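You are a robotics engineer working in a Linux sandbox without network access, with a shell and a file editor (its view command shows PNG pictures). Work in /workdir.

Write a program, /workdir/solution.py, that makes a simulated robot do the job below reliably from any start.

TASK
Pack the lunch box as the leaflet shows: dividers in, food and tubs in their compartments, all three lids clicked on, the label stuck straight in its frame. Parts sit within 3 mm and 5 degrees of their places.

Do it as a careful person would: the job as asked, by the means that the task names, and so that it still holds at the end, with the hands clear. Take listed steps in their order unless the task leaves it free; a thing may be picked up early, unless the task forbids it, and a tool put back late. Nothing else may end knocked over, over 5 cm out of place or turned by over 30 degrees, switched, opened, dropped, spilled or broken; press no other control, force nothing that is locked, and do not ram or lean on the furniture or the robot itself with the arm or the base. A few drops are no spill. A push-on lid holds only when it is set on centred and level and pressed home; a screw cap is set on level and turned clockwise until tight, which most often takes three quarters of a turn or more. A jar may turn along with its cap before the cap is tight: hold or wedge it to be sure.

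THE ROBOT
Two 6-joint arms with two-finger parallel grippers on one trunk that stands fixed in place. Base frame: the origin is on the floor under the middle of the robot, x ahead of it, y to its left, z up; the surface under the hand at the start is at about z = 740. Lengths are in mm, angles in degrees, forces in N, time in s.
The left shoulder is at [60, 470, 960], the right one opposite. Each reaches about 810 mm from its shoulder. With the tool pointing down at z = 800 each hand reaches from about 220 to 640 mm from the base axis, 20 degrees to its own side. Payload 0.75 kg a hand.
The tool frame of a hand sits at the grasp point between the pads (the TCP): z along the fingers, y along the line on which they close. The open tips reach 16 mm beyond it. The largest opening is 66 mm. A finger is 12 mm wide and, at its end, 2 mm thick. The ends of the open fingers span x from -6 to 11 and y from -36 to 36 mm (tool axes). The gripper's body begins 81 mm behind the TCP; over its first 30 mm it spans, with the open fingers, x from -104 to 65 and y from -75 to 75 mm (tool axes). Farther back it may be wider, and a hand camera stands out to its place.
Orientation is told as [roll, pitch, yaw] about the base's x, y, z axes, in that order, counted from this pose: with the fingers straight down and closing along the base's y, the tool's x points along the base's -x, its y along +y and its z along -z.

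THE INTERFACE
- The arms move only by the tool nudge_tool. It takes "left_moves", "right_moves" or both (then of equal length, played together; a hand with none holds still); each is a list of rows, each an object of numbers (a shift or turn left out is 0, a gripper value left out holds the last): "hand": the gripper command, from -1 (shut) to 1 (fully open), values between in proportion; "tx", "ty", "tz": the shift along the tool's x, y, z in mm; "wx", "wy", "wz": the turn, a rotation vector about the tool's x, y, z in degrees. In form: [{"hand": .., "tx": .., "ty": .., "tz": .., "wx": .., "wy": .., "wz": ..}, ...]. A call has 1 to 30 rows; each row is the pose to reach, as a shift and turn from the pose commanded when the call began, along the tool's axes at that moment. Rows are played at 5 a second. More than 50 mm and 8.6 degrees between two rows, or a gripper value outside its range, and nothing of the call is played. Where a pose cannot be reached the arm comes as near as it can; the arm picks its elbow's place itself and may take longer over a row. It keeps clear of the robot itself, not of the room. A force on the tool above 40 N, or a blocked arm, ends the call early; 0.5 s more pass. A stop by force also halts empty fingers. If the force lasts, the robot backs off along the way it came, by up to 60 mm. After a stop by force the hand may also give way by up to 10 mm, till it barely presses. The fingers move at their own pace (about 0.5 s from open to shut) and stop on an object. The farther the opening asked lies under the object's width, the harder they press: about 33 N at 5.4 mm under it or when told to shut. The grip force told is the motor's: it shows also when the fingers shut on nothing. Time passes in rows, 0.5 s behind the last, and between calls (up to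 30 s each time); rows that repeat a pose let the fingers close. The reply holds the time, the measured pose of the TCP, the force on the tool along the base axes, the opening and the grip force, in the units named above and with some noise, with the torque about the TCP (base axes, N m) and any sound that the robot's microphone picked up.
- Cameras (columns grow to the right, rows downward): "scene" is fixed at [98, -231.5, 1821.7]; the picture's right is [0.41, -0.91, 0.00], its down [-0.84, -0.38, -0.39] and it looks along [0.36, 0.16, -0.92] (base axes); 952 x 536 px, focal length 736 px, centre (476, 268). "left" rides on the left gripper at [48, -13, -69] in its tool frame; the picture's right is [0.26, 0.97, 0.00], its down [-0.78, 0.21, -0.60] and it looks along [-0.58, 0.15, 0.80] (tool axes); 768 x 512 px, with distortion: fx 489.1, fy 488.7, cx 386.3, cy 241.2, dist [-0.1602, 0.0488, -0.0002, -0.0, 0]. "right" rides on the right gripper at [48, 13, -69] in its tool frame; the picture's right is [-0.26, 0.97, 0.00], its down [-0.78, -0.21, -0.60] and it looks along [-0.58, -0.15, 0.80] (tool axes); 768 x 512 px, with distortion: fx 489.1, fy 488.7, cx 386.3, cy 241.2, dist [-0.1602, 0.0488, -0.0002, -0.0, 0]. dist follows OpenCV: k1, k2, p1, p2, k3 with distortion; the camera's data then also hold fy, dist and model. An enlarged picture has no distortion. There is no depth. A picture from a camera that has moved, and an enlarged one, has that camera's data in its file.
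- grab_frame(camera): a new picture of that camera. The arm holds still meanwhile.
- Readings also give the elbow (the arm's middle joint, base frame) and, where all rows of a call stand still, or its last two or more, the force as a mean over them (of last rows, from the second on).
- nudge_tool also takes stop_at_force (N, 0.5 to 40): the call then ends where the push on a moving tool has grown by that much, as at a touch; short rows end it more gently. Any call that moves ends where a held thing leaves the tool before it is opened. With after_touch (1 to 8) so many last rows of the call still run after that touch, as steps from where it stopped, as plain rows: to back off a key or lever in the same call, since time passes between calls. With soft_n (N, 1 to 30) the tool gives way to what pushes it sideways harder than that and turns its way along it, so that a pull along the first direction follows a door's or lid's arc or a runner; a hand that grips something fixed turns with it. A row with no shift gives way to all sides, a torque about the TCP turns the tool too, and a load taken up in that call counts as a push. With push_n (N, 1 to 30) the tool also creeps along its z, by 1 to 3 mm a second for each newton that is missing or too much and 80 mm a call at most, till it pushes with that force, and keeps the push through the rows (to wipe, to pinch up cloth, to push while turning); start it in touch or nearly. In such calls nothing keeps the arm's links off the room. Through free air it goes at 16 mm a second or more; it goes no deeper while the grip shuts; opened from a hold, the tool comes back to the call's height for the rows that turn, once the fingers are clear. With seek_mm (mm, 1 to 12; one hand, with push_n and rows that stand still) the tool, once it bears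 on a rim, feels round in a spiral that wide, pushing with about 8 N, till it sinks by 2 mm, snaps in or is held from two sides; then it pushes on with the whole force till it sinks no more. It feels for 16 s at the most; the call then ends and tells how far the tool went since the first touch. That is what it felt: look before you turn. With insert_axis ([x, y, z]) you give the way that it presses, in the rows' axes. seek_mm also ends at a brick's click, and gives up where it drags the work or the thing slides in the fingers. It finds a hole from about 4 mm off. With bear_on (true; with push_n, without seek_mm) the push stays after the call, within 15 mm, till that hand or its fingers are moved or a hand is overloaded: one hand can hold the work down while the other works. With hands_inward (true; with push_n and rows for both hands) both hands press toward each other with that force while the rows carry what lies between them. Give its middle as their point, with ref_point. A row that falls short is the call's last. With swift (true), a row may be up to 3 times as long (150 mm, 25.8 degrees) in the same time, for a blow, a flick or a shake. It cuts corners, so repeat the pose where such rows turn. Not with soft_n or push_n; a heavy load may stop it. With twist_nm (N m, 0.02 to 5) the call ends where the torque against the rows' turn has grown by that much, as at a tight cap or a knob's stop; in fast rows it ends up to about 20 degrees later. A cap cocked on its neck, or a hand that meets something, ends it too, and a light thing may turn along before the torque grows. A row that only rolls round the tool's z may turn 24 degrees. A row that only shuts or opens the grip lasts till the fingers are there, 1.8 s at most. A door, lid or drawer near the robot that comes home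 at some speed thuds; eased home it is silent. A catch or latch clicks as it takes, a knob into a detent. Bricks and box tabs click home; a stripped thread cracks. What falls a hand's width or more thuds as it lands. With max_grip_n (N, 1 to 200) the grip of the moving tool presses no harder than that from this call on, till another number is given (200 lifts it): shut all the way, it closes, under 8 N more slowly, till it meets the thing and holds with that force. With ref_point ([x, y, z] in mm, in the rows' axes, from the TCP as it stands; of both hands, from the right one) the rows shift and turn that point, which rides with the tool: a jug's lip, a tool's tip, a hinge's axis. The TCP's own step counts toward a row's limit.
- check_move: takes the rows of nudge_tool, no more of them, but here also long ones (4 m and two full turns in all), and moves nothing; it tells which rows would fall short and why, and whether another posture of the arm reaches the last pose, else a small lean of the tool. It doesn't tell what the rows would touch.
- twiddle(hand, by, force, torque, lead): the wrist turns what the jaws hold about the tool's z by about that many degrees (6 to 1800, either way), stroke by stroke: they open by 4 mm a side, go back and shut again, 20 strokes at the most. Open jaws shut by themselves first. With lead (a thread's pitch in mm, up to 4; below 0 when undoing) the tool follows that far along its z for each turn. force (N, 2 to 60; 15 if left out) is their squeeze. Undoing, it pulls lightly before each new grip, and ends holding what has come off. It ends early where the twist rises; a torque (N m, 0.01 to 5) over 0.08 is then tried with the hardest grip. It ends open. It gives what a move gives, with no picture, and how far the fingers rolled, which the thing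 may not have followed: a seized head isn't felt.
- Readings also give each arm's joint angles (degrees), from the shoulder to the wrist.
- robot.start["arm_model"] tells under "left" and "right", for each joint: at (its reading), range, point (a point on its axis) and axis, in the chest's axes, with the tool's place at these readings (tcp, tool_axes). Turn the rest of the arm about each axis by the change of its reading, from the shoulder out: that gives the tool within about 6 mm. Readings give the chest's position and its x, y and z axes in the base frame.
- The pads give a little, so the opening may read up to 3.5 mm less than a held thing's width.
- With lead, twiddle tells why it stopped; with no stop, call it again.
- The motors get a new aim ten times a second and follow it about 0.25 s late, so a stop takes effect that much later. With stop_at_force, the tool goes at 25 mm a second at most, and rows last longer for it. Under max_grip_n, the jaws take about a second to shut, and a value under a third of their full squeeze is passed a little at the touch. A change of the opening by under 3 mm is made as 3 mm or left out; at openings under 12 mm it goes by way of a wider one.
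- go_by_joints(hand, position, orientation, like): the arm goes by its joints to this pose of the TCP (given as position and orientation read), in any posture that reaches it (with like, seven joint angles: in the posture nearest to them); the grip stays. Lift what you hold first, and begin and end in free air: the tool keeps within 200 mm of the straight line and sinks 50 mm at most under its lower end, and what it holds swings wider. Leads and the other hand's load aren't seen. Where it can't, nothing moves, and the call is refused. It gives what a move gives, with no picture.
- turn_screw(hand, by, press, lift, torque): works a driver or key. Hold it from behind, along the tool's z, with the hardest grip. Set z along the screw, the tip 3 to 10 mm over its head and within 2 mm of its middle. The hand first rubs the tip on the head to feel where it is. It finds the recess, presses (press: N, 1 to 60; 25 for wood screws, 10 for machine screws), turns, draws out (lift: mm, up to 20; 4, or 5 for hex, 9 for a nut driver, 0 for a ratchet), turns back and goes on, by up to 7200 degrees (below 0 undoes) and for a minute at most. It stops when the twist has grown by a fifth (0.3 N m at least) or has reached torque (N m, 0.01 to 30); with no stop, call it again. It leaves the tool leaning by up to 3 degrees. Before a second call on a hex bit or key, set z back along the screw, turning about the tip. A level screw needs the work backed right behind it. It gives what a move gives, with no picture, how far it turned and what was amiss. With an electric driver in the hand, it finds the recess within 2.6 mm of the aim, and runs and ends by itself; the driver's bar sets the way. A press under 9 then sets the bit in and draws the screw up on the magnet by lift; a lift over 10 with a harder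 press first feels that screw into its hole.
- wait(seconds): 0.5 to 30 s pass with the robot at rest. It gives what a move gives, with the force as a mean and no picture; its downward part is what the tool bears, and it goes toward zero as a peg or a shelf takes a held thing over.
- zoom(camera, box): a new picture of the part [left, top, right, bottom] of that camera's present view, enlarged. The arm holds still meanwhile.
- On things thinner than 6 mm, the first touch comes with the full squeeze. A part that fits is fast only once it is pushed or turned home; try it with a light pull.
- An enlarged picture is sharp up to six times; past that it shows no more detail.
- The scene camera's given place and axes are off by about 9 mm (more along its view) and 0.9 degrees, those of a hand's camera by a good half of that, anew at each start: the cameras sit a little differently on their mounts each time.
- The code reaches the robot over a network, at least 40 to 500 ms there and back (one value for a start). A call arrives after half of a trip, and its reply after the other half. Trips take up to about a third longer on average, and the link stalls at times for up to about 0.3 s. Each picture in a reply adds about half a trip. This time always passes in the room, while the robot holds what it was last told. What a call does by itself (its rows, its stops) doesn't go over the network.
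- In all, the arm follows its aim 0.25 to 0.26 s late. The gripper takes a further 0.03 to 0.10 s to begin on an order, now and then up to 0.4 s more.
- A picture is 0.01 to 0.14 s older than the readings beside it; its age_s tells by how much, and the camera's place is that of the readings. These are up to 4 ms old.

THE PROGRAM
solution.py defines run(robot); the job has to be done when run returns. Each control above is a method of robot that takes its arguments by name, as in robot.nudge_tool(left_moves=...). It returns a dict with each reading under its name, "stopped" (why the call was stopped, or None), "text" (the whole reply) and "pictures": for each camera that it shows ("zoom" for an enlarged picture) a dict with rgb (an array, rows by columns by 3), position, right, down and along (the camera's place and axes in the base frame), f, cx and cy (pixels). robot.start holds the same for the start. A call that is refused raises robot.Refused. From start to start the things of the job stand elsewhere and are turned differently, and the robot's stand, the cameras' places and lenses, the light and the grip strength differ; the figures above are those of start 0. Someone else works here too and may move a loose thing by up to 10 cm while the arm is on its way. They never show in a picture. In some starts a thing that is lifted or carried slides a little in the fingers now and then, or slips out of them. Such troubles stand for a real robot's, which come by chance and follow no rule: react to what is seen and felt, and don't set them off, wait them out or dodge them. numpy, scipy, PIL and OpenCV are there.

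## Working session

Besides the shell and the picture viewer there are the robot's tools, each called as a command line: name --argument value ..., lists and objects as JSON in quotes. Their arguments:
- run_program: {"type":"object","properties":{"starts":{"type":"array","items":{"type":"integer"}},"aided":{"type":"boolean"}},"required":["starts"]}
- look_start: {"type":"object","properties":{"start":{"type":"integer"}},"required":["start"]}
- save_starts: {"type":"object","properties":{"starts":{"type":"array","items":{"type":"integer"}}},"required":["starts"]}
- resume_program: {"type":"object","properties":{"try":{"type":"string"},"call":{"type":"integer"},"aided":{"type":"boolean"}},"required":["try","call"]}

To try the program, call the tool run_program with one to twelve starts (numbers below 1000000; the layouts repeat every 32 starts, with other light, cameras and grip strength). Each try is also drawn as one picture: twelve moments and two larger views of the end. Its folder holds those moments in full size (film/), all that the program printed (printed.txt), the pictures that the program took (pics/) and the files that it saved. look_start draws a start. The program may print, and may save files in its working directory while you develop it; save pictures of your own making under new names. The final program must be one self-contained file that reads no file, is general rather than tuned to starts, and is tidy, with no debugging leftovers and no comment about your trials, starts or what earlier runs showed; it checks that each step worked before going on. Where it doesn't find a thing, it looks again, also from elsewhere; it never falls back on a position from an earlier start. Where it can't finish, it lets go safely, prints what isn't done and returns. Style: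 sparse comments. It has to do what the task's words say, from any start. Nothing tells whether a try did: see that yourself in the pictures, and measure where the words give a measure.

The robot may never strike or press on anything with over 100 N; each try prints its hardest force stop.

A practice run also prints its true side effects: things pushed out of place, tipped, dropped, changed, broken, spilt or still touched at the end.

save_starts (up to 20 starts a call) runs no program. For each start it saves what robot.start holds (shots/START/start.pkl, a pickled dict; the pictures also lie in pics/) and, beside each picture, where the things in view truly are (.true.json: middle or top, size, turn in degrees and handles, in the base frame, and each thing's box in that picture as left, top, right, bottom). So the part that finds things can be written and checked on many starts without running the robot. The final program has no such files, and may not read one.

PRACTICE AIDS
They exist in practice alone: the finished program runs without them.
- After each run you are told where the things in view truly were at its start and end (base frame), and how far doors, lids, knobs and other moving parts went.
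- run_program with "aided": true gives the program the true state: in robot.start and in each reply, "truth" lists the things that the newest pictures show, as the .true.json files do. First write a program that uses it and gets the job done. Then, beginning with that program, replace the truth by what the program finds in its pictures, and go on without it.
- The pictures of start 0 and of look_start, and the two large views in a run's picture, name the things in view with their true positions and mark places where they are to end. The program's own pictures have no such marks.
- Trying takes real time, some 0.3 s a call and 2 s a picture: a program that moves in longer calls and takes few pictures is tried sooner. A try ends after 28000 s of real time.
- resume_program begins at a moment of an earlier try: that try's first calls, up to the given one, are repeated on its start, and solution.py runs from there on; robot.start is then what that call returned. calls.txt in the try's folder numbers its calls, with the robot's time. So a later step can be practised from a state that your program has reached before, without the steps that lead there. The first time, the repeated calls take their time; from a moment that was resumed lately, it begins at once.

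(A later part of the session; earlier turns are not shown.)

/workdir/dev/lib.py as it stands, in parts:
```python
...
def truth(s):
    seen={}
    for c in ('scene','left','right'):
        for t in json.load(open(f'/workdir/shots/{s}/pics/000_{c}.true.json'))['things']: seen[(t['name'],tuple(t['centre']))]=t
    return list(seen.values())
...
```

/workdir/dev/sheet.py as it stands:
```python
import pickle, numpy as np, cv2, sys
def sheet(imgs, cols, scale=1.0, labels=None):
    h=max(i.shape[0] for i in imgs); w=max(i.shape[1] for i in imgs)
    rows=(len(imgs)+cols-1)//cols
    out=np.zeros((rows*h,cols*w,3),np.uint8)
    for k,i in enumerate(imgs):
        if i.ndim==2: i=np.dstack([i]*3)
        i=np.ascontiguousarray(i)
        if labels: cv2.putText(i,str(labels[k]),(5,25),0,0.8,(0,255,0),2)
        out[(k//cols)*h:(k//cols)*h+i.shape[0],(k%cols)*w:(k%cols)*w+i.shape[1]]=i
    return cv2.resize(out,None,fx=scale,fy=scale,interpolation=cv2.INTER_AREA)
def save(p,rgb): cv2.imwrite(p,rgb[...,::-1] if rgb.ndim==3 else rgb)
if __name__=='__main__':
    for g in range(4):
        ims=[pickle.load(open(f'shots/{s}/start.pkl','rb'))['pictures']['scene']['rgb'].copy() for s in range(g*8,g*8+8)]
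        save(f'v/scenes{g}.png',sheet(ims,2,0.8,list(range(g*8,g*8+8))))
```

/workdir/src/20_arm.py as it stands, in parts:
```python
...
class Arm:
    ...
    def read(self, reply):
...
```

```bash
cd /workdir; cat src/20_arm.py
```

```text
# ---------------------------------------------------------------- arms

JOINTS = [0, 1, 3, 4, 5, 6]
# Half the play that friction leaves between a joint and its command, in degrees.
PLAY = np.array([0.27, 0.7, 0.48, 0.08, 0.18, 0.38])
PARKED = np.array([-55.0, -25.0, 113.0, 0.0, 92.0, 0.0])
OPENING = 66.0


class Arm:
    """One arm. Poses are true ones unless called told; joint angles are as read."""

    def __init__(self, robot, side):
        self.robot, self.side = robot, side
        model = robot.start["arm_model"][side]
        points = np.array(model["point"], float)
        self.sense = 1 if model["axis"][0][2] > 0 else -1
        self.shoulder = points[1] + np.round(robot.start["chest position"])
        self.upper, self.fore = norm(points[3] - points[1]), norm(points[5] - points[3])
        self.hand = norm(model["tcp"] - points[5])
        elbow = points[3] - points[1]
        self.crook = np.degrees(np.arctan2(elbow @ heading(self.sense * model["at"][0]), elbow[2])) - model["at"][1]
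        self.limits = np.array(model["range"], float)[JOINTS]
        self.offset = np.zeros(6)
        self.rise = 0.0
        self.read(robot.start)
        self.command = self.q.copy()
        self.told_mount = self.told(self.q).inv() * told_pose(robot.start["pictures"][side])
        self.mount = self.told_mount
        self.play = PLAY.copy()
        self.white = np.ones(3)
        self.gap = OPENING

    def told(self, q):
        swing = rz(self.sense * q[0])
        fore = swing @ ry(q[1] + q[2])
        R = fore @ rz(self.sense * q[3]) @ ry(q[4]) @ rz(self.sense * q[5])
        upper = swing @ ry(q[1] + self.crook)
        return Pose(self.shoulder + self.upper * upper[:, 2] + self.fore * fore[:, 2] + self.hand * R[:, 2], R)

    def told_joints(self, pose, near):
        """The joint angles nearest to near, and by how far the wrist stays inside the arm's reach."""
        wrist = pose.p - self.hand * pose.R[:, 2] - self.shoulder
        span = norm(wrist)
        spare = self.upper + self.fore - span
        span = np.clip(span, 50, self.upper + self.fore - 0.01)
        lift = np.degrees(np.arccos((self.upper ** 2 + span ** 2 - self.fore ** 2) / (2 * self.upper * span)))
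        bend = np.degrees(np.arccos((span ** 2 - self.upper ** 2 - self.fore ** 2) / (2 * self.upper * self.fore)))
        swing = bearing(wrist)
        shoulder = np.degrees(np.arctan2(norm(wrist[:2]), wrist[2])) - lift - self.crook
        elbow = bend + self.crook
        M = (rz(swing) @ ry(shoulder + elbow)).T @ pose.R
        options = []
        for s in (1, -1):
            roll = bearing(s * M[:2, 2])
            pitch = s * np.degrees(np.arccos(np.clip(M[2, 2], -1, 1)))
            spin = bearing(((rz(roll) @ ry(pitch)).T @ M)[:, 0])
            options.append(np.array([self.sense * swing, shoulder, elbow, self.sense * roll, pitch, self.sense * spin]))
        return min(options, key=lambda q: abs(wrap(q[3] - near[3]))), spare

    def forward(self, q):
        return self.told(q + self.offset).up(self.rise)

    def joints(self, pose, near=None, spare=8.0, margin=4.0):
        """Joint angles for a pose, or None where it is out of reach."""
        q, left = self.told_joints(pose.up(-self.rise), np.zeros(6) if near is None else near)
        q = q - self.offset
        inside = (q > self.limits[:, 0] + margin) & (q < self.limits[:, 1] - margin)
        return q if left >= spare and inside.all() else None

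    def read(self, reply):
        roll, pitch, yaw = reply[self.side + "_orientation"]
        pose = Pose(reply[self.side + "_position"], rz(yaw) @ ry(pitch) @ rx(roll) @ DOWNWARD)
        angles = np.array(reply[self.side + "_joint angles"], float)[JOINTS]
        self.q = self.told_joints(pose, angles)[0] if abs(angles[4]) > 8 else angles
        self.width = reply[self.side + "_width"]
        self.force = np.array(reply[self.side + "_ft_force"], float)
        self.reply = reply

    @property
    def pose(self):
        return self.forward(self.q)

    def play_at(self, q):
        """The shoulder's friction grows with its load."""
        wrist = self.upper * np.sin(np.radians(q[1] + self.crook)) + self.fore * np.sin(np.radians(q[1] + q[2]))
        return self.play * [1, 0.2 + 0.8 * abs(wrist) / 450, 1, 1, 1, 1]

    def send(self, commands, gap=None, **options):
        """Plays joint commands as rows. Returns whether all were played."""
        if gap is not None:
            self.gap = gap
        steps, last = [], self.command
        for command in commands:
            change = self.told(last).to(self.told(command))
            n = int(max(norm(change[:3]) / 45, norm(change[3:]) / 8)) + 1
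            steps += [last + (command - last) * k / n for k in range(1, n + 1)]
            last = command
        for first in range(0, len(steps), 30):
            base, rows = self.told(self.command).inv(), []
            for command in steps[first:first + 30]:
                step = base * self.told(command)
                row = dict(zip(("tx", "ty", "tz", "wx", "wy", "wz"), map(float, np.r_[step.p, rotvec(step.R)])))
                rows.append(row if gap is None else dict(row, hand=float(np.clip(2 * gap / OPENING - 1, -1, 1))))
            reply = self.robot.nudge_tool(**{self.side + "_moves": rows}, **options)
            self.read(reply)
            if reply["stopped"] or "out of reach" in reply["text"]:
                self.command = self.q.copy()
                return False
            self.command = steps[first:first + 30][-1].copy()
        return True

    def track(self, path, gap=None, free=True, **options):
        """Follows joint angles, leading each joint by its play. In free air the lead is checked against the readings."""
        lead, last, commands = self.command - self.q, self.q, []
        lead = np.clip(lead, -self.play_at(last), self.play_at(last))
        for q in path:
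            lead = lead + (np.sign(q - last) * self.play_at(q) - lead) * np.minimum(1, np.abs(q - last) / 0.06)
            commands.append(q + lead)
            last = q
        start = self.q
        done = self.send(commands, gap, **options)
        if done and free:
            play, lag = self.play_at(self.q), self.command - self.q
            sliding = (np.abs(self.q - start) > 0.1) & (np.abs(lead) > 0.9 * play)
            self.command = self.q + np.where(sliding, (lag + lead) / 2, np.clip(lag, -1.2 * play, 1.2 * play))
        return done

    def line(self, goal, speed=120.0, start=None):
        """Joint angles along a straight line, easing in and out."""
        start = start or self.pose
        change = start.to(goal)
        path, near = [], self.q
        for part in eased(max(norm(change[:3]) / speed, norm(change[3:]) / (speed / 4))):
            near = self.joints(start.nudged(change * part), near, 0.5, 0.0)
            if near is None:
                raise Failed("the %s hand can't reach along a straight line" % self.side)
            path.append(near)
        return path

    def go(self, goal, speed=120.0, gap=None, **options):
        return self.track(self.line(goal, speed), gap, **options)

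    def swing(self, q, gap=None):
        """Goes by the joints; for free air."""
        change = self.pose.to(self.forward(q))
        seconds = max(norm(change[:3]) / 200, np.abs(q - self.q).max() / 38)
        return self.track([self.q + (q - self.q) * part for part in eased(seconds)], gap)

    def settle(self, goal, within=0.8, point=(0, 0, 0), height=1.2, turn=0.8, tries=12):
        """Corrects in free air until a point of the tool is where the goal has it.

        Joints that have arrived are left in the middle of their play, where they keep still.
        """
        target = self.joints(goal, self.q, 0.5, 0.0)
        if target is None:
            raise Failed("the %s hand can't reach its place" % self.side)
        stuck = np.zeros(6)
        for k in range(tries + 1):
            start, play, at = self.q, self.play_at(self.q), self.pose(point)
            error, slack = goal(point) - at, 1 + 0.07 * k
            if max(norm(error[:2]) / within, abs(error[2]) / height, norm(self.pose.to(goal)[3:]) / turn) <= slack:
                return True
            if k == tries:
                return False
            J = np.column_stack([(self.forward(start + step)(point) - at) / 0.01 for step in 0.01 * np.eye(6)])
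            miss = target - start
            miss[3:] *= np.abs(miss[3:]) > 0.6 * turn
            rest = error - J @ miss
            miss[:3] += np.linalg.solve(J[:, :3].T @ J[:, :3] + 2 * np.eye(3), J[:, :3].T @ rest)
            effect = np.linalg.norm(J * np.array([1 / within, 1 / within, 1 / height])[:, None], axis=0)
            sense = np.sign(miss) * (np.abs(miss) * np.maximum(effect, 1 / turn) > 0.4)
            lead = np.maximum(sense * (self.command - start) + 0.25 * play * (stuck == sense), 0.6 * play)
            self.send([start + 0.8 * miss * np.abs(sense) + sense * np.minimum(lead, 2.2 * play)])
            stuck = sense * (sense * (self.q - start) < 0.3 * np.abs(miss))

    def feel_play(self):
        """Measures the joints' play by moving them to and fro."""
        home, lags = self.command.copy(), []
        for sense in (1, -1, 1):
            goal = home + sense * 2.0 * np.array([1, -1, 1, 1, -1, 1])
            self.send([self.command + (goal - self.command) * part for part in np.linspace(0.1, 1, 10)])
            lags.append(self.command - self.q)
        first = (lags[0] + lags[2]) / 2
        felt = np.abs(first - lags[1]) / 2 / (self.play_at(self.q) / self.play)
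        self.play = np.clip(0.7 * felt + 0.3 * PLAY, 0.5 * PLAY, 1.8 * PLAY)
        self.command = self.command - (first + lags[1]) / 2

    def set_gap(self, gap, force=200.0):
        """Opens or shuts the fingers while the arm holds still."""
        self.relax()
        self.send([self.command] * 2, gap, max_grip_n=force)
        return self.width

    def relax(self):
        self.send([self.q.copy()])

    def picture(self):
        picture = self.robot.grab_frame(camera=self.side)["pictures"][self.side]
        if abs(self.q[4]) > 8:
            self.q = self.told_joints(told_pose(picture) * self.told_mount.inv(), self.q)[0]
        return picture


def eased(seconds):
    """Parts of a way, one a row, for a move that would take this long at its top speed."""
    if seconds <= 0.2:
        return np.array([1.0]) if seconds < 0.05 else np.array([0.7, 1.0])
    ramp = [0.3, 0.65] if seconds > 0.6 else [0.5]
    tail = [0.7, 0.42, 0.2, 0.07] if seconds > 0.6 else [0.5, 0.15]
    steps = np.array(ramp + [1.0] * max(0, int(np.ceil(5 * seconds - sum(ramp) - sum(tail)))) + tail)
    return np.cumsum(steps) / steps.sum()
```

```bash
cd /workdir; cat src/30_calib.py; cat src/60_job.py
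```

```text
# ---------------------------------------------------------------- calibration

BOX = np.array([123.0, 88.5, 50.0])
RIM = rectangle(BOX[0], BOX[1], BOX[2], 12, 4)


def finger_outline():
    """The edges of the open fingers' last 30 mm that the hand's camera sees against the room, in tool axes."""
    parts, y = [], OPENING / 2
    for s in (-1, 1):
        parts.append(segment([-2.15, s * (y + 0.27), 14], [-11.27, s * (y + 2.71), -12], [-1, 0, 0], 2))
        parts.append(segment([0, s * (y + 0.08), 16], [5, s * (y + 0.08), 16.42], [0, 0, 1], 1))
        parts.append(segment([8.88, s * (y + 2.39), 14], [14.18, s * (y + 13.9), -12], [0.3, s, 0], 2))
    return joined(parts)


def signed_distance(mask):
    mask = mask.astype(np.uint8)
    return cv2.distanceTransform(1 - mask, cv2.DIST_L2, 5) - cv2.distanceTransform(mask, cv2.DIST_L2, 5)


def dark_mask(view):
    level = cv2.blur(view.rgb.max(2), (3, 3))
    return cv2.dilate((level < 0.27 * np.percentile(level, 80)).astype(np.uint8), np.ones((5, 5))) > 0


def best_shifts(view, image, outline, reach, turn, count=1):
    """The poses of the camera that best lay an outline on the picture's edges, by trying all."""
    smooth = cv2.GaussianBlur(image, (0, 0), 3.5)
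    clear = cv2.erode((~view.hidden).astype(np.uint8), np.ones((11, 11)), borderValue=0)
    clear[[0, -1]] = clear[:, [0, -1]] = 0
    grad = [cv2.Sobel(smooth, cv2.CV_32F, 1 - k, k) * clear for k in (0, 1)]
    cap = np.percentile(np.hypot(*grad), 98.5)
    shifts = np.array(list(itertools.product(np.arange(-reach, reach + 1, 4), repeat=2)))
    found = []
    for roll, ahead in itertools.product(np.arange(-turn, turn + 0.1, 1.5), np.array([-1.5, 0, 1.5]) * turn):
        pose = view.pose * Pose([0, 0, ahead], rz(roll))
        uv = view.project(outline[0], pose)
        normal = view.edges(image, outline, 1, 0, pose)[2]
        col, row = np.moveaxis(np.clip(np.round(uv + shifts[:, None]), 0, view.size - 1).astype(int), -1, 0)
        score = np.clip(-grad[0][row, col] * normal[:, 0] - grad[1][row, col] * normal[:, 1], -cap / 2, cap).sum(1)
        du, dv = np.degrees(shifts[score.argmax()] / view.f)
        found.append((score.max(), pose * Pose(R=rot([dv, -du, 0]))))
    return [pose for _, pose in sorted(found, key=lambda entry: -entry[0])[:count]]


def fit_camera(view, image, outline, least, reaches, sigma):
    """The camera's pose from known edges: pose, information, points on an edge, points in sight."""
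    start = view.pose
    x, info, hits, in_sight = fit_edges(
        [(view, image, least, lambda y: placed(start * start.nudged(y).inv(), outline))], sigma, reaches)
    return start.nudged(x), info, hits, in_sight


def rim_outline(box, eye):
    """The rim's outer edge, less the sides that are seen from outside and so have no clear edge."""
    rim = placed(box, RIM)
    return rim[:, ((eye - rim[0]) * rim[1]).sum(1) < 0]


def softened(info, shift, turn):
    """A square root of a pose's information, given that the pose itself is only known so well."""
    floor = np.diag(np.repeat([shift, turn], 3) ** 2)
    return np.linalg.cholesky(np.linalg.inv(np.linalg.inv(info + 1e-6 * np.eye(6)) + floor)).T


def table_tint(view, box):
    """The camera's colour cast, from the grey table round the box."""
    points = box(joined(rectangle(BOX[0] + d, BOX[1] + d, 0, 0, 4) for d in (20, 35, 50, 70))[0])
    uv = view.project(points[view.shows(points)])
    colours = np.column_stack([view.sample(view.rgb[..., k], uv) for k in range(3)])
    colours = colours[(colours.max(1) > 0.45 * np.percentile(colours.max(1), 75)) & (colours.max(1) < 240)]
    tints = colours / colours.mean(1, keepdims=True)
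    tint = np.median(tints, 0)
    for _ in range(4):
        distance = np.abs(tints - tint).max(1)
        tint = np.median(tints[distance <= np.percentile(distance, 50)], 0)
    return tint


def sight_rim(view, box, reach=0, turn=0.0):
    """Where the camera is if the box stands as given: pose and information, or None."""
    outline, start, best = rim_outline(box, view.pose.p), view.pose, (0, None)
    for guess in best_shifts(view, view.grey, outline, reach, turn, 4) if reach else [start]:
        view.pose = guess
        view.pose = fit_camera(view, view.grey, outline, 3, (12, 6), [6, 6, 6, 1.2, 1.2, 1.2])[0]
        pose, info, hits, in_sight = fit_camera(view, view.grey, outline, 3, (4, 2), [15, 15, 15, 3, 3, 3])
        if hits > max(35, 0.75 * in_sight, best[0]):
            best = (hits, (pose, info))
    view.pose = start
    return best[1]


class Calibration:
    """Joint offsets, camera mounts and the box's pose, from pictures of the box's rim and of the fingers."""
    ARM_SIGMA = [1.5, 0.3, 0.3, 2.5, 2.0, 3.0, 1.0, 6, 6, 6, 0.7, 0.7, 0.7]

    def __init__(self, arms, box):
        self.arms, self.box = arms, box
        self.first_box = box
        self.x = np.zeros(29)
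        self.sightings, self.mounts = {}, {}

    def apply(self, x):
        for arm, part in zip(self.arms, (x[:13], x[13:26])):
            arm.offset, arm.rise, arm.mount = part[:6], part[6], arm.told_mount.nudged(part[7:])
        self.box = self.first_box.nudged(np.r_[x[26:28], 0, 0, 0, x[28]])

    def errors(self, x):
        self.apply(x)
        errors = []
        for (arm, _), (q, seen, axes, weight) in self.sightings.items():
            error = seen.to(self.box.inv() * arm.forward(q) * arm.mount)
            errors.append(weight @ np.r_[axes @ error[:3], axes @ error[3:]])
        return np.array(errors + [weight @ seen.to(arm.mount) for arm, (seen, weight) in self.mounts.items()])

    def update(self):
        self.x = solve(lambda x: self.errors(x).ravel(), self.x, 2 * self.ARM_SIGMA + [20, 20, 2], scale=3.0)[0]
        self.apply(self.x)

    def see_fingers(self, arm, pictures):
        """The fingers are what stays dark in all pictures."""
        view, outline = View(pictures[0], arm.told_mount), finger_outline()
        level = np.max([picture["rgb"].max(2) for picture in pictures], 0).astype(np.float32)
        cut = 0.55 * np.percentile(level, 80)
        distance, sigma = signed_distance(cv2.blur(level, (3, 3)) < cut), [6, 6, 6, 0.7, 0.7, 0.7]
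        x = np.zeros(6)
        for scale in (40.0, 10.0, 3.0):
            x = solve(lambda y: view.sample(distance, view.project(outline[0], arm.told_mount.nudged(y)), 0) / scale,
                      x, sigma, scale=1.0, rounds=8)[0]
        view.pose = arm.told_mount.nudged(x)
        pose, info, hits, _ = fit_camera(view, -np.minimum(level, 1.25 * cut), outline, 4, (5, 3, 2), sigma)
        if hits < 0.7 * outline.shape[1]:
            raise Failed("the %s hand's camera doesn't make out the fingers" % arm.side)
        self.mounts[arm] = (pose, softened(info, 0.1, 0.07))

    def see_box(self, arm, key, q, picture, reach, turn):
        view = View(picture, arm.forward(q) * arm.mount)
        view.hidden = dark_mask(view)
        seen = sight_rim(view, self.box, reach, turn)
        self.sightings.pop((arm, key), None)
        if seen:
            arm.white = table_tint(View(picture, seen[0]), self.box)
            self.sightings[arm, key] = (q, self.box.inv() * seen[0], self.box.R, softened(4 * seen[1], 0.25, 0.08))

    def fit(self, arm, shots):
        """Returns how many of the pictures agree with the result."""
        self.see_fingers(arm, [picture for _, picture in shots])
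        self.update()
        for reach, turn in ((108, 7.5), (40, 3.0), (0, 0)):
            for key, (q, picture) in enumerate(shots):
                self.see_box(arm, key, q, picture, reach, turn)
            self.update()
        errors = np.linalg.norm(self.errors(self.x), axis=1)
        return sum(key[0] is arm and error < 7 for key, error in zip(self.sightings, errors))

    def stations(self, arm, count):
        """Postures that show the box and between them tell most about the arm."""
        def camera(q, x):
            return arm.told(q + x[:6]) * arm.told_mount.nudged(x[6:])

        options, target = [], self.box.p + UP * 40
        outward = bearing(target - arm.shoulder)
        for turn, pitch, roll, distance in itertools.product((-120, -80, -40, 0, 40, 80, 120), (-35, -15, 5, 25),
                                                             (-22, 0, 22), (230, 300, 380, 450)):
            R = rz(outward + turn) @ ry(pitch) @ rx(roll) @ DOWNWARD
            sight = R @ arm.told_mount.R @ unit([0, -0.2, 1])
            tool = Pose(target - distance * sight - R @ arm.told_mount.p, R)
            q = arm.joints(tool, None, 20, 12)
            if q is None or q[4] < 25 or tool.p[2] < TABLE + 150 or tool.p[0] > self.box.p[0] + 90:
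                continue
            if sight[2] > -0.56 or norm(tool.p[:2] - arm.shoulder[:2]) < 200:
                continue
            base = camera(q, np.zeros(12))
            J = np.column_stack([base.to(camera(q, step)) / 0.01 for step in 0.01 * np.eye(12)])
            options.append((q, J * np.repeat([1, 4], 3)[:, None] * 230 / distance))
        info, chosen = np.diag(1 / np.delete(self.ARM_SIGMA, 6) ** 2), []
        for _ in range(min(count, len(options))):
            best = max(range(len(options)), key=lambda k: np.linalg.slogdet(info + options[k][1].T @ options[k][1])[1])
            q, J = options.pop(best)
            info += J.T @ J
            chosen.append(q)
        return sorted(chosen, key=lambda q: q[5])

    def run(self, arm, count=7):
        shots = []
        for q in self.stations(arm, count):
            arm.swing(q, gap=OPENING)
            if not shots:
                arm.feel_play()
            arm.relax()
            picture = arm.picture()
            shots.append((arm.q, picture))
        return self.fit(arm, shots) >= count - 2


def find_box(view):
    """The box in a wide view: an evenly bright rectangle of its size with darker ground all round."""
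    step = 3.0
    top, seen, grid = view.flat(view.grey, (430, -100), (330, 480), TABLE + BOX[2], step)
    top = np.log(top + 5)
    ground = np.median(top[seen & (top > np.percentile(top[seen], 45))])
    rough = np.abs(top - cv2.medianBlur(top, 5))
    top = np.clip(top - ground, -0.1, 0.45)
    offsets = np.stack(np.meshgrid(*[np.arange(-56, 57) * step] * 2, 0, indexing="ij"), -1)[:, :, 0]
    best = (-np.inf, None)
    for yaw in range(-90, 90, 3):
        beyond = (np.abs(offsets @ rz(yaw))[..., :2] - BOX[:2]).max(-1)
        inner, band, outer = (np.float32(m / m.sum()) for m in
                              (beyond < -25, (beyond < 0) & (beyond >= -9), (beyond > 3) & (beyond < 20)))
        score = cv2.filter2D(top, -1, (inner + band) / 2 - outer) - 12 * cv2.filter2D(rough, -1, inner)
        if score.max() > best[0]:
            best = (score.max(), standing(*grid.reshape(-1, 3)[score.argmax(), :2], TABLE, yaw))
    return best[1] if best[0] > 0.05 else None


# ---------------------------------------------------------------- the job

class Cell:
    """The robot with its calibrated cameras, and the box."""

    def __init__(self, robot):
        self.robot = robot
        self.right, self.left = self.arms = [Arm(robot, "right"), Arm(robot, "left")]
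        self.scene_pose = told_pose(robot.start["pictures"]["scene"])
        self.scene_white = np.ones(3)
        self.wide = None
        self.box = None

    def park(self, arm):
        if np.abs(arm.q - PARKED).max() < 5:
            return
        pose = arm.pose
        if pose.p[2] < TABLE + 170:
            arm.swing(self.raised(arm, TABLE + 190))
        arm.swing(PARKED)

    @staticmethod
    def raised(arm, z):
        """A posture with the tool at this height, drawn in as far as that takes."""
        pose = arm.pose
        inward = unit((arm.shoulder - pose.p) * [1, 1, 0])
        for back in range(0, 200, 10):
            q = arm.joints(pose.up(z - pose.p[2]).shifted(inward * back), arm.q, 3, 1)
            if q is not None:
                return q
        raise Failed("the %s hand can't rise" % arm.side)

    def scene(self, centre=None, half=None):
        """The scene camera's view, enlarged round a place if one is given."""
        if centre is None:
            self.wide = View(self.robot.grab_frame(camera="scene")["pictures"]["scene"], self.scene_pose,
                             self.scene_white)
            return self.wide
        corners = np.array(list(itertools.product((-half, half), (-half, half), (0, 50)))) + np.r_[centre[:2], TABLE]
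        uv = np.clip(self.wide.project(corners, self.scene_pose), 0, self.wide.size)
        if np.ptp(uv, axis=0).min() < 20:
            return self.wide
        reply = self.robot.zoom(camera="scene", box=[int(v) for v in np.r_[uv.min(0), uv.max(0)]])
        return View(reply["pictures"]["zoom"], self.scene_pose, self.scene_white)

    def glance(self, arm):
        picture = arm.picture()
        view = View(picture, arm.pose * arm.mount, arm.white)
        view.hidden = dark_mask(view)
        return view

    def calibrate(self):
        for arm in self.arms:
            self.park(arm)
        box = find_box(self.scene())
        if box is None:
            raise Failed("the box isn't in sight")
        self.scene_white = table_tint(self.wide, box)
        close = self.scene(box.p, 175)
        outline = rim_outline(box, close.pose.p)
        close.pose = best_shift(close, close.grey, placed(box, RIM), 20, 3)
        self.calibration = Calibration(self.arms, box)
        for arm in self.arms:
            self.calibration.run(arm)
            self.park(arm)
        self.box = self.calibration.box
        self.scene_pose = self.box * box.inv() * close.pose
        close.pose = self.scene_pose
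        close.pose, _, hits, in_sight = fit_camera(close, close.grey, placed(self.box, RIM), 3, (6, 3, 2, 2), [15, 15, 15, 1, 1, 1])
        print("scene", self.scene_pose.to(close.pose), hits, in_sight)
        self.scene_pose = self.wide.pose = close.pose
```

```bash
cd /workdir; cat dev/build.sh dev/wrap.py dev/lib.py dev/surv.py dev/m.py dev/x_survey.py
```

```text
#!/bin/bash
# build.sh [extra dev files]: solution.py = src/* + dev wrapper + experiment
cd /workdir
cat src/*.py > solution.py
if [ "$1" != final ]; then cat "$@" dev/wrap.py >> solution.py; fi
python3 -m py_compile solution.py


import pickle as _pickle, sys as _sys, traceback as _tb, time as _time
np.set_printoptions(precision=2, suppress=True, linewidth=200)
class _Log:
    def __init__(s, robot):
        s._r = robot; s.start = robot.start; s.Refused = robot.Refused; s.n = 0
        s._f = open('log.pkl', 'wb'); s._put('start', {}, robot.start)
    def _put(s, name, kw, r):
        r = dict(r); r['pictures'] = {c: {k: v for k, v in p.items() if k != 'rgb'} for c, p in r.get('pictures', {}).items()}
        _pickle.dump((name, kw, r), s._f); s._f.flush()
    def __getattr__(s, name):
        def call(**kw):
            r = getattr(s._r, name)(**kw); s._put(name, kw, r); s.n += 1
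            if r.get('stopped') or 'sound' in r['text'] or 'out of reach' in r['text']:
                print('   [call %d t=%s]' % (s.n, r.get('time_s')), r.get('stopped'), [l for l in r['text'].split('\n') if 'sound' in l or 'out of reach' in l])
            return r
        return call
_run = run
def run(robot):
    out = _sys.stdout; _sys.stdout = open('dev.txt', 'w', buffering=1); t0 = _time.time()
    try:
        _run(_Log(robot))
    except Exception:
        _tb.print_exc(file=_sys.stdout); print(_tb.format_exc()[-300:], file=out)
    finally:
        print('real %.0f s, cpu %.0f s' % (_time.time() - t0, _time.process_time())); _sys.stdout = out
import sys, glob, pickle, os, json
sys.path.insert(0,'/workdir/dev')
exec(''.join(open(f).read() for f in sorted(glob.glob('/workdir/src/*.py'))), globals())
from sheet import sheet, save
np.set_printoptions(precision=2, suppress=True, linewidth=200)
def start(s): return pickle.load(open(f'/workdir/shots/{s}/start.pkl','rb'))
def truth(s):
    seen={}
    for c in ('scene','left','right'):
        for t in json.load(open(f'/workdir/shots/{s}/pics/000_{c}.true.json'))['things']: seen[(t['name'],tuple(t['centre']))]=t
    return list(seen.values())
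def rundir(n):
    return sorted(glob.glob(f'/workdir/runs/{int(n):03d}_*'))[0] if str(n).isdigit() else sorted(glob.glob(f'/workdir/runs/{n}*'))[0]
def load(n):
    d=rundir(n); f=open(d+'/log.pkl','rb'); L=[]
    while True:
        try: L.append(pickle.load(f))
        except EOFError: break
    files=sorted(glob.glob(d+'/pics/*.png'),key=lambda s:int(os.path.basename(s).split('_')[0])); by={}
    for x in files: by.setdefault(x.split('_')[-1][:-4],[]).append(x)
    for name,kw,r in L:
        for c,p in r['pictures'].items(): p['file']=by[c].pop(0)
    return L
def rgb(p):
    p=dict(p); p['rgb']=cv2.imread(p['file'])[...,::-1].copy(); return p
class Done(BaseException): pass
class Replay:
    class Refused(Exception): pass
    def __init__(s,n):
        s.L=load(n); s.n=0; s.start=s.get(0)
    def get(s,i):
        r=dict(s.L[i][2]); r['pictures']={c:rgb(p) for c,p in r['pictures'].items()}; return r
    def __getattr__(s,name):
        def call(**kw):
            s.n+=1
            if s.n>=len(s.L) or s.L[s.n][0]!=name: raise Done(f'diverged at {s.n} {name}')
            return s.get(s.n)
        return call
class Still:
    def __init__(s,st): s.start=st
def draw(view,P,col=(0,255,0),im=None,r=1):
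    im=np.clip(view.rgb,0,255).astype(np.uint8) if im is None else im
    for u in view.project(np.reshape(P,(-1,3))):
        if np.abs(u).max()<5000: cv2.circle(im,tuple(np.round(u*16).astype(int).tolist()),int(16*r),col,-1,cv2.LINE_AA,4)
    return im
exec(open('/workdir/dev/lib.py').read())
R=Replay('007'); arms=[Arm(R,'right'),Arm(R,'left')]; A=dict(zip(('right','left'),arms))
if os.path.exists('/workdir/dev/cal007.pkl'):
    x=pickle.load(open('/workdir/dev/cal007.pkl','rb')); cal=Calibration(arms,standing(356,-188,TABLE,-85)); cal.apply(x)
else:
    shots={'left':[],'right':[]}
    for i,(name,kw,r) in enumerate(R.L):
        if 'left_position' in r:
            for a in arms: a.read(r)
        if name=='grab_frame' and kw['camera'] in A:
            a=A[kw['camera']]; p=R.get(i)['pictures'][a.side]
            q=a.told_joints(told_pose(p)*a.told_mount.inv(),a.q)[0]
            if len(shots[a.side])<7: shots[a.side].append((q,p,a.width))
    cal=Calibration(arms,standing(356,-188,TABLE,-85))
    sf=cal.see_fingers
    for a in arms:
        cal.see_fingers=lambda arm,pics: sf(arm,[p for _,p,w in shots[arm.side] if w>65])
        print(cal.fit(a,[s[:2] for s in shots[a.side]]))
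    pickle.dump(cal.x,open('/workdir/dev/cal007.pkl','wb'))
V={}
for s in pickle.load(open('/workdir/runs/007_start2/shots.pkl','rb')):
    if s[1] is None: continue
    a=A['left' if s[0][:4] in ('radi','roun','tray','grip') else 'right']
    q=a.told_joints(told_pose(s[1])*a.told_mount.inv(),np.zeros(6))[0]
    V[s[0]]=View(s[1],a.forward(q)*a.mount)
    if len(s)>3: V[s[0]].tool=Pose(*s[3])
def tri(obs):
    M=np.zeros((3,3)); b=np.zeros(3)
    for t,uv in obs:
        d=V[t].rays(np.array(uv,float)); P=np.eye(3)-np.outer(d,d); M+=P; b+=P@V[t].pose.p
    X=np.linalg.solve(M,b); return X,[round(norm(V[t].project(X)-uv),1) for t,uv in obs]
import sys,cv2,numpy as np
sys.path.insert(0,'/workdir/dev')
from sheet import sheet,save
# usage: m.py out cols scale files...
out,cols,scale=sys.argv[1],int(sys.argv[2]),float(sys.argv[3])
fs=sys.argv[4:]
save(out,sheet([cv2.imread(f)[...,::-1].copy() for f in fs],cols,scale,[f.split('/')[-1][:-4] for f in fs]))


def aim(arm, target, dist, yaw, pitch, roll=0):
    R = rz(yaw) @ ry(pitch) @ rx(roll) @ DOWNWARD
    return Pose(np.array(target) - dist * R @ arm.mount.R @ unit([0, -0.3, 1]) - R @ arm.mount.p, R)

def run(robot):
    c = Cell(robot); c.calibrate(); cal = c.calibration
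    print(cal.x[:13], '\n', cal.x[13:26], '\nbox', c.box.p, c.box.yaw, c.right.play, c.left.play, c.right.white, c.scene_white)
    print(np.linalg.norm(cal.errors(cal.x), axis=1)); cal.apply(cal.x)
    T = {t['name']: t for t in robot.start['truth']}
    shots = []
    def shot(arm, tag, *a, box=(224, 0, 544, 213)):
        pose = aim(arm, *a); q = arm.joints(pose)
        if q is None or pose.p[2] < 815: print('skip', tag, pose.p); return
        if np.abs(q - arm.q).max() > 25: arm.swing(c.raised(arm, max(arm.pose.p[2], 930))); arm.swing(arm.joints(pose.up(40)) if arm.joints(pose.up(40)) is not None else q, gap=66)
        arm.swing(q); n = robot.n; ok = arm.settle(pose); print(tag, ok, robot.n - n, pose.to(arm.pose)); arm.relax()
        shots.append((tag, arm.picture(), arm.pose * arm.mount))
        if box: shots.append((tag + 'z', robot.zoom(camera=arm.side, box=list(box))['pictures']['zoom'], arm.pose * arm.mount))
    R, L = c.right, c.left
    for n, h in (('cream lunch box', 170), ('long divider', 150), ('lunch box label', 90)):
        v = c.scene(np.array(T[n]['centre']), h); shots.append(('s_' + n, robot._last, v.pose)) if False else None
    b = c.box
    shot(R, 'slotA', b([0, 0, 30]) + [85, 40, 0], 190, 0, 0)
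    shot(R, 'slotB', b([0, 0, 30]) + [0, 120, 0], 190, 90, 0)
    shot(R, 'slotC', b([0, 0, 30]) + [0, 120, 0], 170, 90, 25)
    d = np.array(T['short divider']['centre'])
    shot(R, 'rackA', d, 300, 0, 0, box=(184, 0, 584, 266))
    shot(R, 'rackB', d + [0, -50, 0], 220, 80, 0, box=(184, 0, 584, 266))
    l = np.array(T['lunch box label']['centre'])
    shot(R, 'labelA', l, 190, 0, 10)
    shot(R, 'labelB', l, 220, -40, -25)
    shot(R, 'labelC', l, 240, 10, -38)
    lid = np.array([b.p[0] - 30, b.p[1] - 320, 745])
    shot(R, 'bigA', lid, 330, 0, 15, box=(134, 0, 634, 333))
    shot(R, 'bigB', lid, 280, -70, 0, box=(134, 0, 634, 333))
    shot(R, 'bigC', lid, 280, 70, 0, box=(134, 0, 634, 333))
    c.park(R)
    for n in ('radish tub', 'round tub lid'):
        shot(L, n + 'A', T[n]['centre'], 190, -30, 10)
        shot(L, n + 'B', T[n]['centre'], 220, -30, -25)
    shot(L, 'trayA', T['glazed rib']['centre'], 280, -30, 15, box=None)
    shot(L, 'trayB', T['glazed rib']['centre'], 280, -110, 0, box=None)
    # the right gripper seen by the left camera
    L.swing(L.joints(aim(L, [300, -60, 960], 330, -65, -48)))
    R.swing(R.joints(Pose([300, -60, 900], DOWNWARD)))
    for yaw in (0, 25, 70, 115, 160, 205, -20, -65):
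        R.swing(R.joints(Pose([300, -60, 900], rz(yaw) @ DOWNWARD))); R.relax()
        shots.append(('grip%d' % yaw, L.picture(), L.pose * L.mount, R.pose))
    _pickle.dump([(s[0], s[1], *[(p.p, p.R) for p in s[2:]]) for s in shots] + [('box', None, (b.p, b.R)), ('scene', None, (c.scene_pose.p, c.scene_pose.R))], open('shots.pkl', 'wb'))
```

```bash
cd /workdir; cat > /tmp/a.py <<'E'
exec(open('/workdir/dev/lib.py').read())
for t in truth(2): print({k:v for k,v in t.items() if k!='box'})
E
python3 /tmp/a.py; ls runs/007_start2 runs/007_start2/pics | head -120; cat dev/x_servo.py
```

```text
{'name': 'cream lunch box', 'centre': [348.0, -179.0, 765.0], 'size': [246.0, 177.0, 50.0], 'yaw': -86.0, 'tilt': 0, 'foot_top_z': [740.0, 790.0]}
{'name': 'long divider', 'centre': [564.0, -134.0, 766.0], 'size': [239.0, 3.0, 40.0], 'yaw': -89.0, 'tilt': 0, 'foot_top_z': [746.0, 786.0]}
{'name': 'short divider', 'centre': [494.0, -136.0, 766.0], 'size': [170.0, 3.0, 40.0], 'yaw': -89.0, 'tilt': 0, 'foot_top_z': [746.0, 786.0]}
{'name': 'short divider', 'centre': [529.0, -135.0, 766.0], 'size': [170.0, 3.0, 40.0], 'yaw': -89.0, 'tilt': 0, 'foot_top_z': [746.0, 786.0]}
{'name': 'small croquette', 'centre': [323.0, 278.0, 759.0], 'size': [67.0, 46.0, 30.0], 'yaw': -85.0, 'tilt': 0, 'foot_top_z': [744.0, 774.0]}
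{'name': 'glazed rib', 'centre': [332.0, 178.0, 758.0], 'size': [63.0, 38.0, 28.0], 'yaw': -85.0, 'tilt': 0, 'foot_top_z': [744.0, 772.0]}
{'name': 'rice roll slice', 'centre': [340.0, 83.0, 755.0], 'size': [37.0, 37.0, 22.0], 'yaw': -85.0, 'tilt': 0, 'foot_top_z': [744.0, 766.0]}
{'name': 'rice roll slice', 'centre': [264.0, 77.0, 755.0], 'size': [37.0, 37.0, 22.0], 'yaw': -85.0, 'tilt': 0, 'foot_top_z': [744.0, 766.0]}
{'name': 'chicken bite', 'centre': [245.0, 276.0, 758.0], 'size': [32.0, 34.0, 28.0], 'yaw': -85.0, 'tilt': 0, 'foot_top_z': [744.0, 772.0]}
{'name': 'chicken bite', 'centre': [251.0, 209.0, 758.0], 'size': [32.0, 34.0, 28.0], 'yaw': -85.0, 'tilt': 0, 'foot_top_z': [744.0, 772.0]}
{'name': 'chicken bite', 'centre': [256.0, 142.0, 758.0], 'size': [32.0, 34.0, 28.0], 'yaw': -85.0, 'tilt': 0, 'foot_top_z': [744.0, 772.0]}
{'name': 'radish tub', 'centre': [486.0, 236.0, 755.0], 'size': [50.0, 50.0, 30.0], 'yaw': 91.0, 'tilt': 0, 'foot_top_z': [740.0, 770.0]}
{'name': 'sauce tub', 'centre': [589.0, 236.0, 755.0], 'size': [50.0, 50.0, 30.0], 'yaw': -17.0, 'tilt': 0, 'foot_top_z': [740.0, 770.0]}
{'name': 'lunch box label', 'centre': [482.0, -386.0, 815.0], 'size': [50.0, 70.0, 0.0], 'yaw': -101.0, 'tilt': 0, 'foot_top_z': [815.0, 816.0]}
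{'name': 'round tub lid', 'centre': [452.0, 28.0, 745.0], 'size': [58.0, 58.0, 11.0], 'yaw': -165.0, 'tilt': 0, 'foot_top_z': [740.0, 751.0]}
{'name': 'round tub lid', 'centre': [547.0, 131.0, 745.0], 'size': [58.0, 58.0, 11.0], 'yaw': 150.0, 'tilt': 0, 'foot_top_z': [740.0, 751.0]}
runs/007_start2:
calls.txt
dev.txt
film
film.png
log.pkl
pics
printed.txt
shots.pkl
solution.py

runs/007_start2/pics:
000_left.json
000_left.png
000_right.json
000_right.png
000_scene.json
000_scene.png
005_scene.json
005_scene.png
006_zoom.json
006_zoom.png
014_right.json
014_right.png
018_right.json
018_right.png
022_right.json
022_right.png
026_right.json
026_right.png
031_right.json
031_right.png
035_right.json
035_right.png
039_right.json
039_right.png
052_left.json
052_left.png
056_left.json
056_left.png
060_left.json
060_left.png
064_left.json
064_left.png
067_left.json
067_left.png
071_left.json
071_left.png
074_left.json
074_left.png
078_zoom.json
078_zoom.png
079_zoom.json
079_zoom.png
080_zoom.json
080_zoom.png
093_right.json
093_right.png
094_zoom.json
094_zoom.png
104_right.json
104_right.png
105_zoom.json
105_zoom.png
118_right.json
118_right.png
119_zoom.json
119_zoom.png
132_right.json
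132_right.png
133_zoom.json
133_zoom.png
143_right.json
143_right.png
144_zoom.json
144_zoom.png
156_right.json
156_right.png
157_zoom.json
157_zoom.png
169_right.json
169_right.png
170_zoom.json
170_zoom.png
183_right.json
183_right.png
184_zoom.json
184_zoom.png
196_right.json
196_right.png
197_zoom.json
197_zoom.png
209_right.json
209_right.png
210_zoom.json
210_zoom.png
223_left.json
223_left.png
224_zoom.json
224_zoom.png
236_left.json
236_left.png
237_zoom.json
237_zoom.png
249_left.json
249_left.png
250_zoom.json
250_zoom.png
262_left.json
262_left.png
274_left.json
274_left.png
279_left.json
279_left.png
282_left.json
282_left.png
286_left.json
286_left.png
289_left.json
289_left.png


def run(robot):
    c = Cell(robot); c.park(c.left); a = c.right
    a.swing(a.joints(Pose([400, -260, 900], DOWNWARD))); a.relax(); a.read(robot.wait(seconds=20))
    def series(tag, n, f):
        D, F = [], []
        for k in range(n):
            p0 = a.pose; a.read(f((-1) ** k)); D.append(p0.to(a.pose)); F.append(a.force)
        D, F = np.array(D), np.array(F)
        print(tag, 'even', D[::2].mean(0), 'odd', D[1::2].mean(0), '\n    sd', np.hypot(D[::2].std(0), D[1::2].std(0)) / 1.41, 'force sd', np.hypot(F[::2].std(0), F[1::2].std(0)) / 1.41, 't', a.reply['time_s'])
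    N = lambda rows, **k: (lambda s: robot.nudge_tool(right_moves=rows(s), **k))
    series('still', 10, N(lambda s: [{'tz': 0.0}]))
    series('1e-3', 14, N(lambda s: [{'tz': 1e-3 * s}]))
    series('0.1', 14, N(lambda s: [{'tz': 0.1 * s}]))
    series('1', 14, N(lambda s: [{'tz': 1 * s}]))
    series('1 hold', 14, N(lambda s: [{'tz': 1 * s}] * 6))
    series('4', 14, N(lambda s: [{'tz': 4 * s}]))
    series('4 force', 14, N(lambda s: [{'tz': 4 * s}], stop_at_force=30))
    series('12', 14, N(lambda s: [{'tz': 12 * s}]))
    series('12 ramp', 14, N(lambda s: [{'tz': 12 * s * k / 6} for k in range(1, 7)]))
    series('12 soft', 8, N(lambda s: [{'tz': 12 * s * k / 6} for k in range(1, 7)], soft_n=30))
    series('12 swift', 8, N(lambda s: [{'tz': 12 * s * k / 6} for k in range(1, 7)], swift=True))
    series('joints', 10, lambda s: robot.go_by_joints(hand='right', position=[400, -260, 900 - 6 * s], orientation=[0, 0, 0]))
    print(a.reply['text'])
```

View /workdir/start0/pics/000_scene.png

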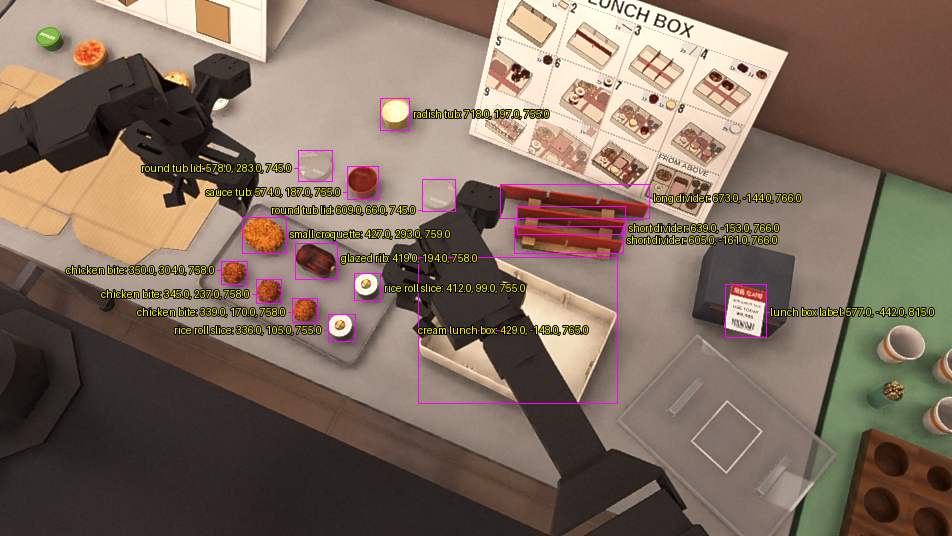

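```bash
cd /workdir; P=runs/007_start2/pics; python3 dev/m.py v/a.png 3 0.7 $P/143_right.png $P/156_right.png $P/157_zoom.png $P/169_right.png $P/183_right.png $P/196_right.png $P/223_left.png $P/236_left.png $P/237_zoom.png $P/249_left.png $P/250_zoom.png $P/262_left.png; ls -la v/a.png
```

```text
-rw-r--r-- 1 agent agent 2582936 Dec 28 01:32 v/a.png
```

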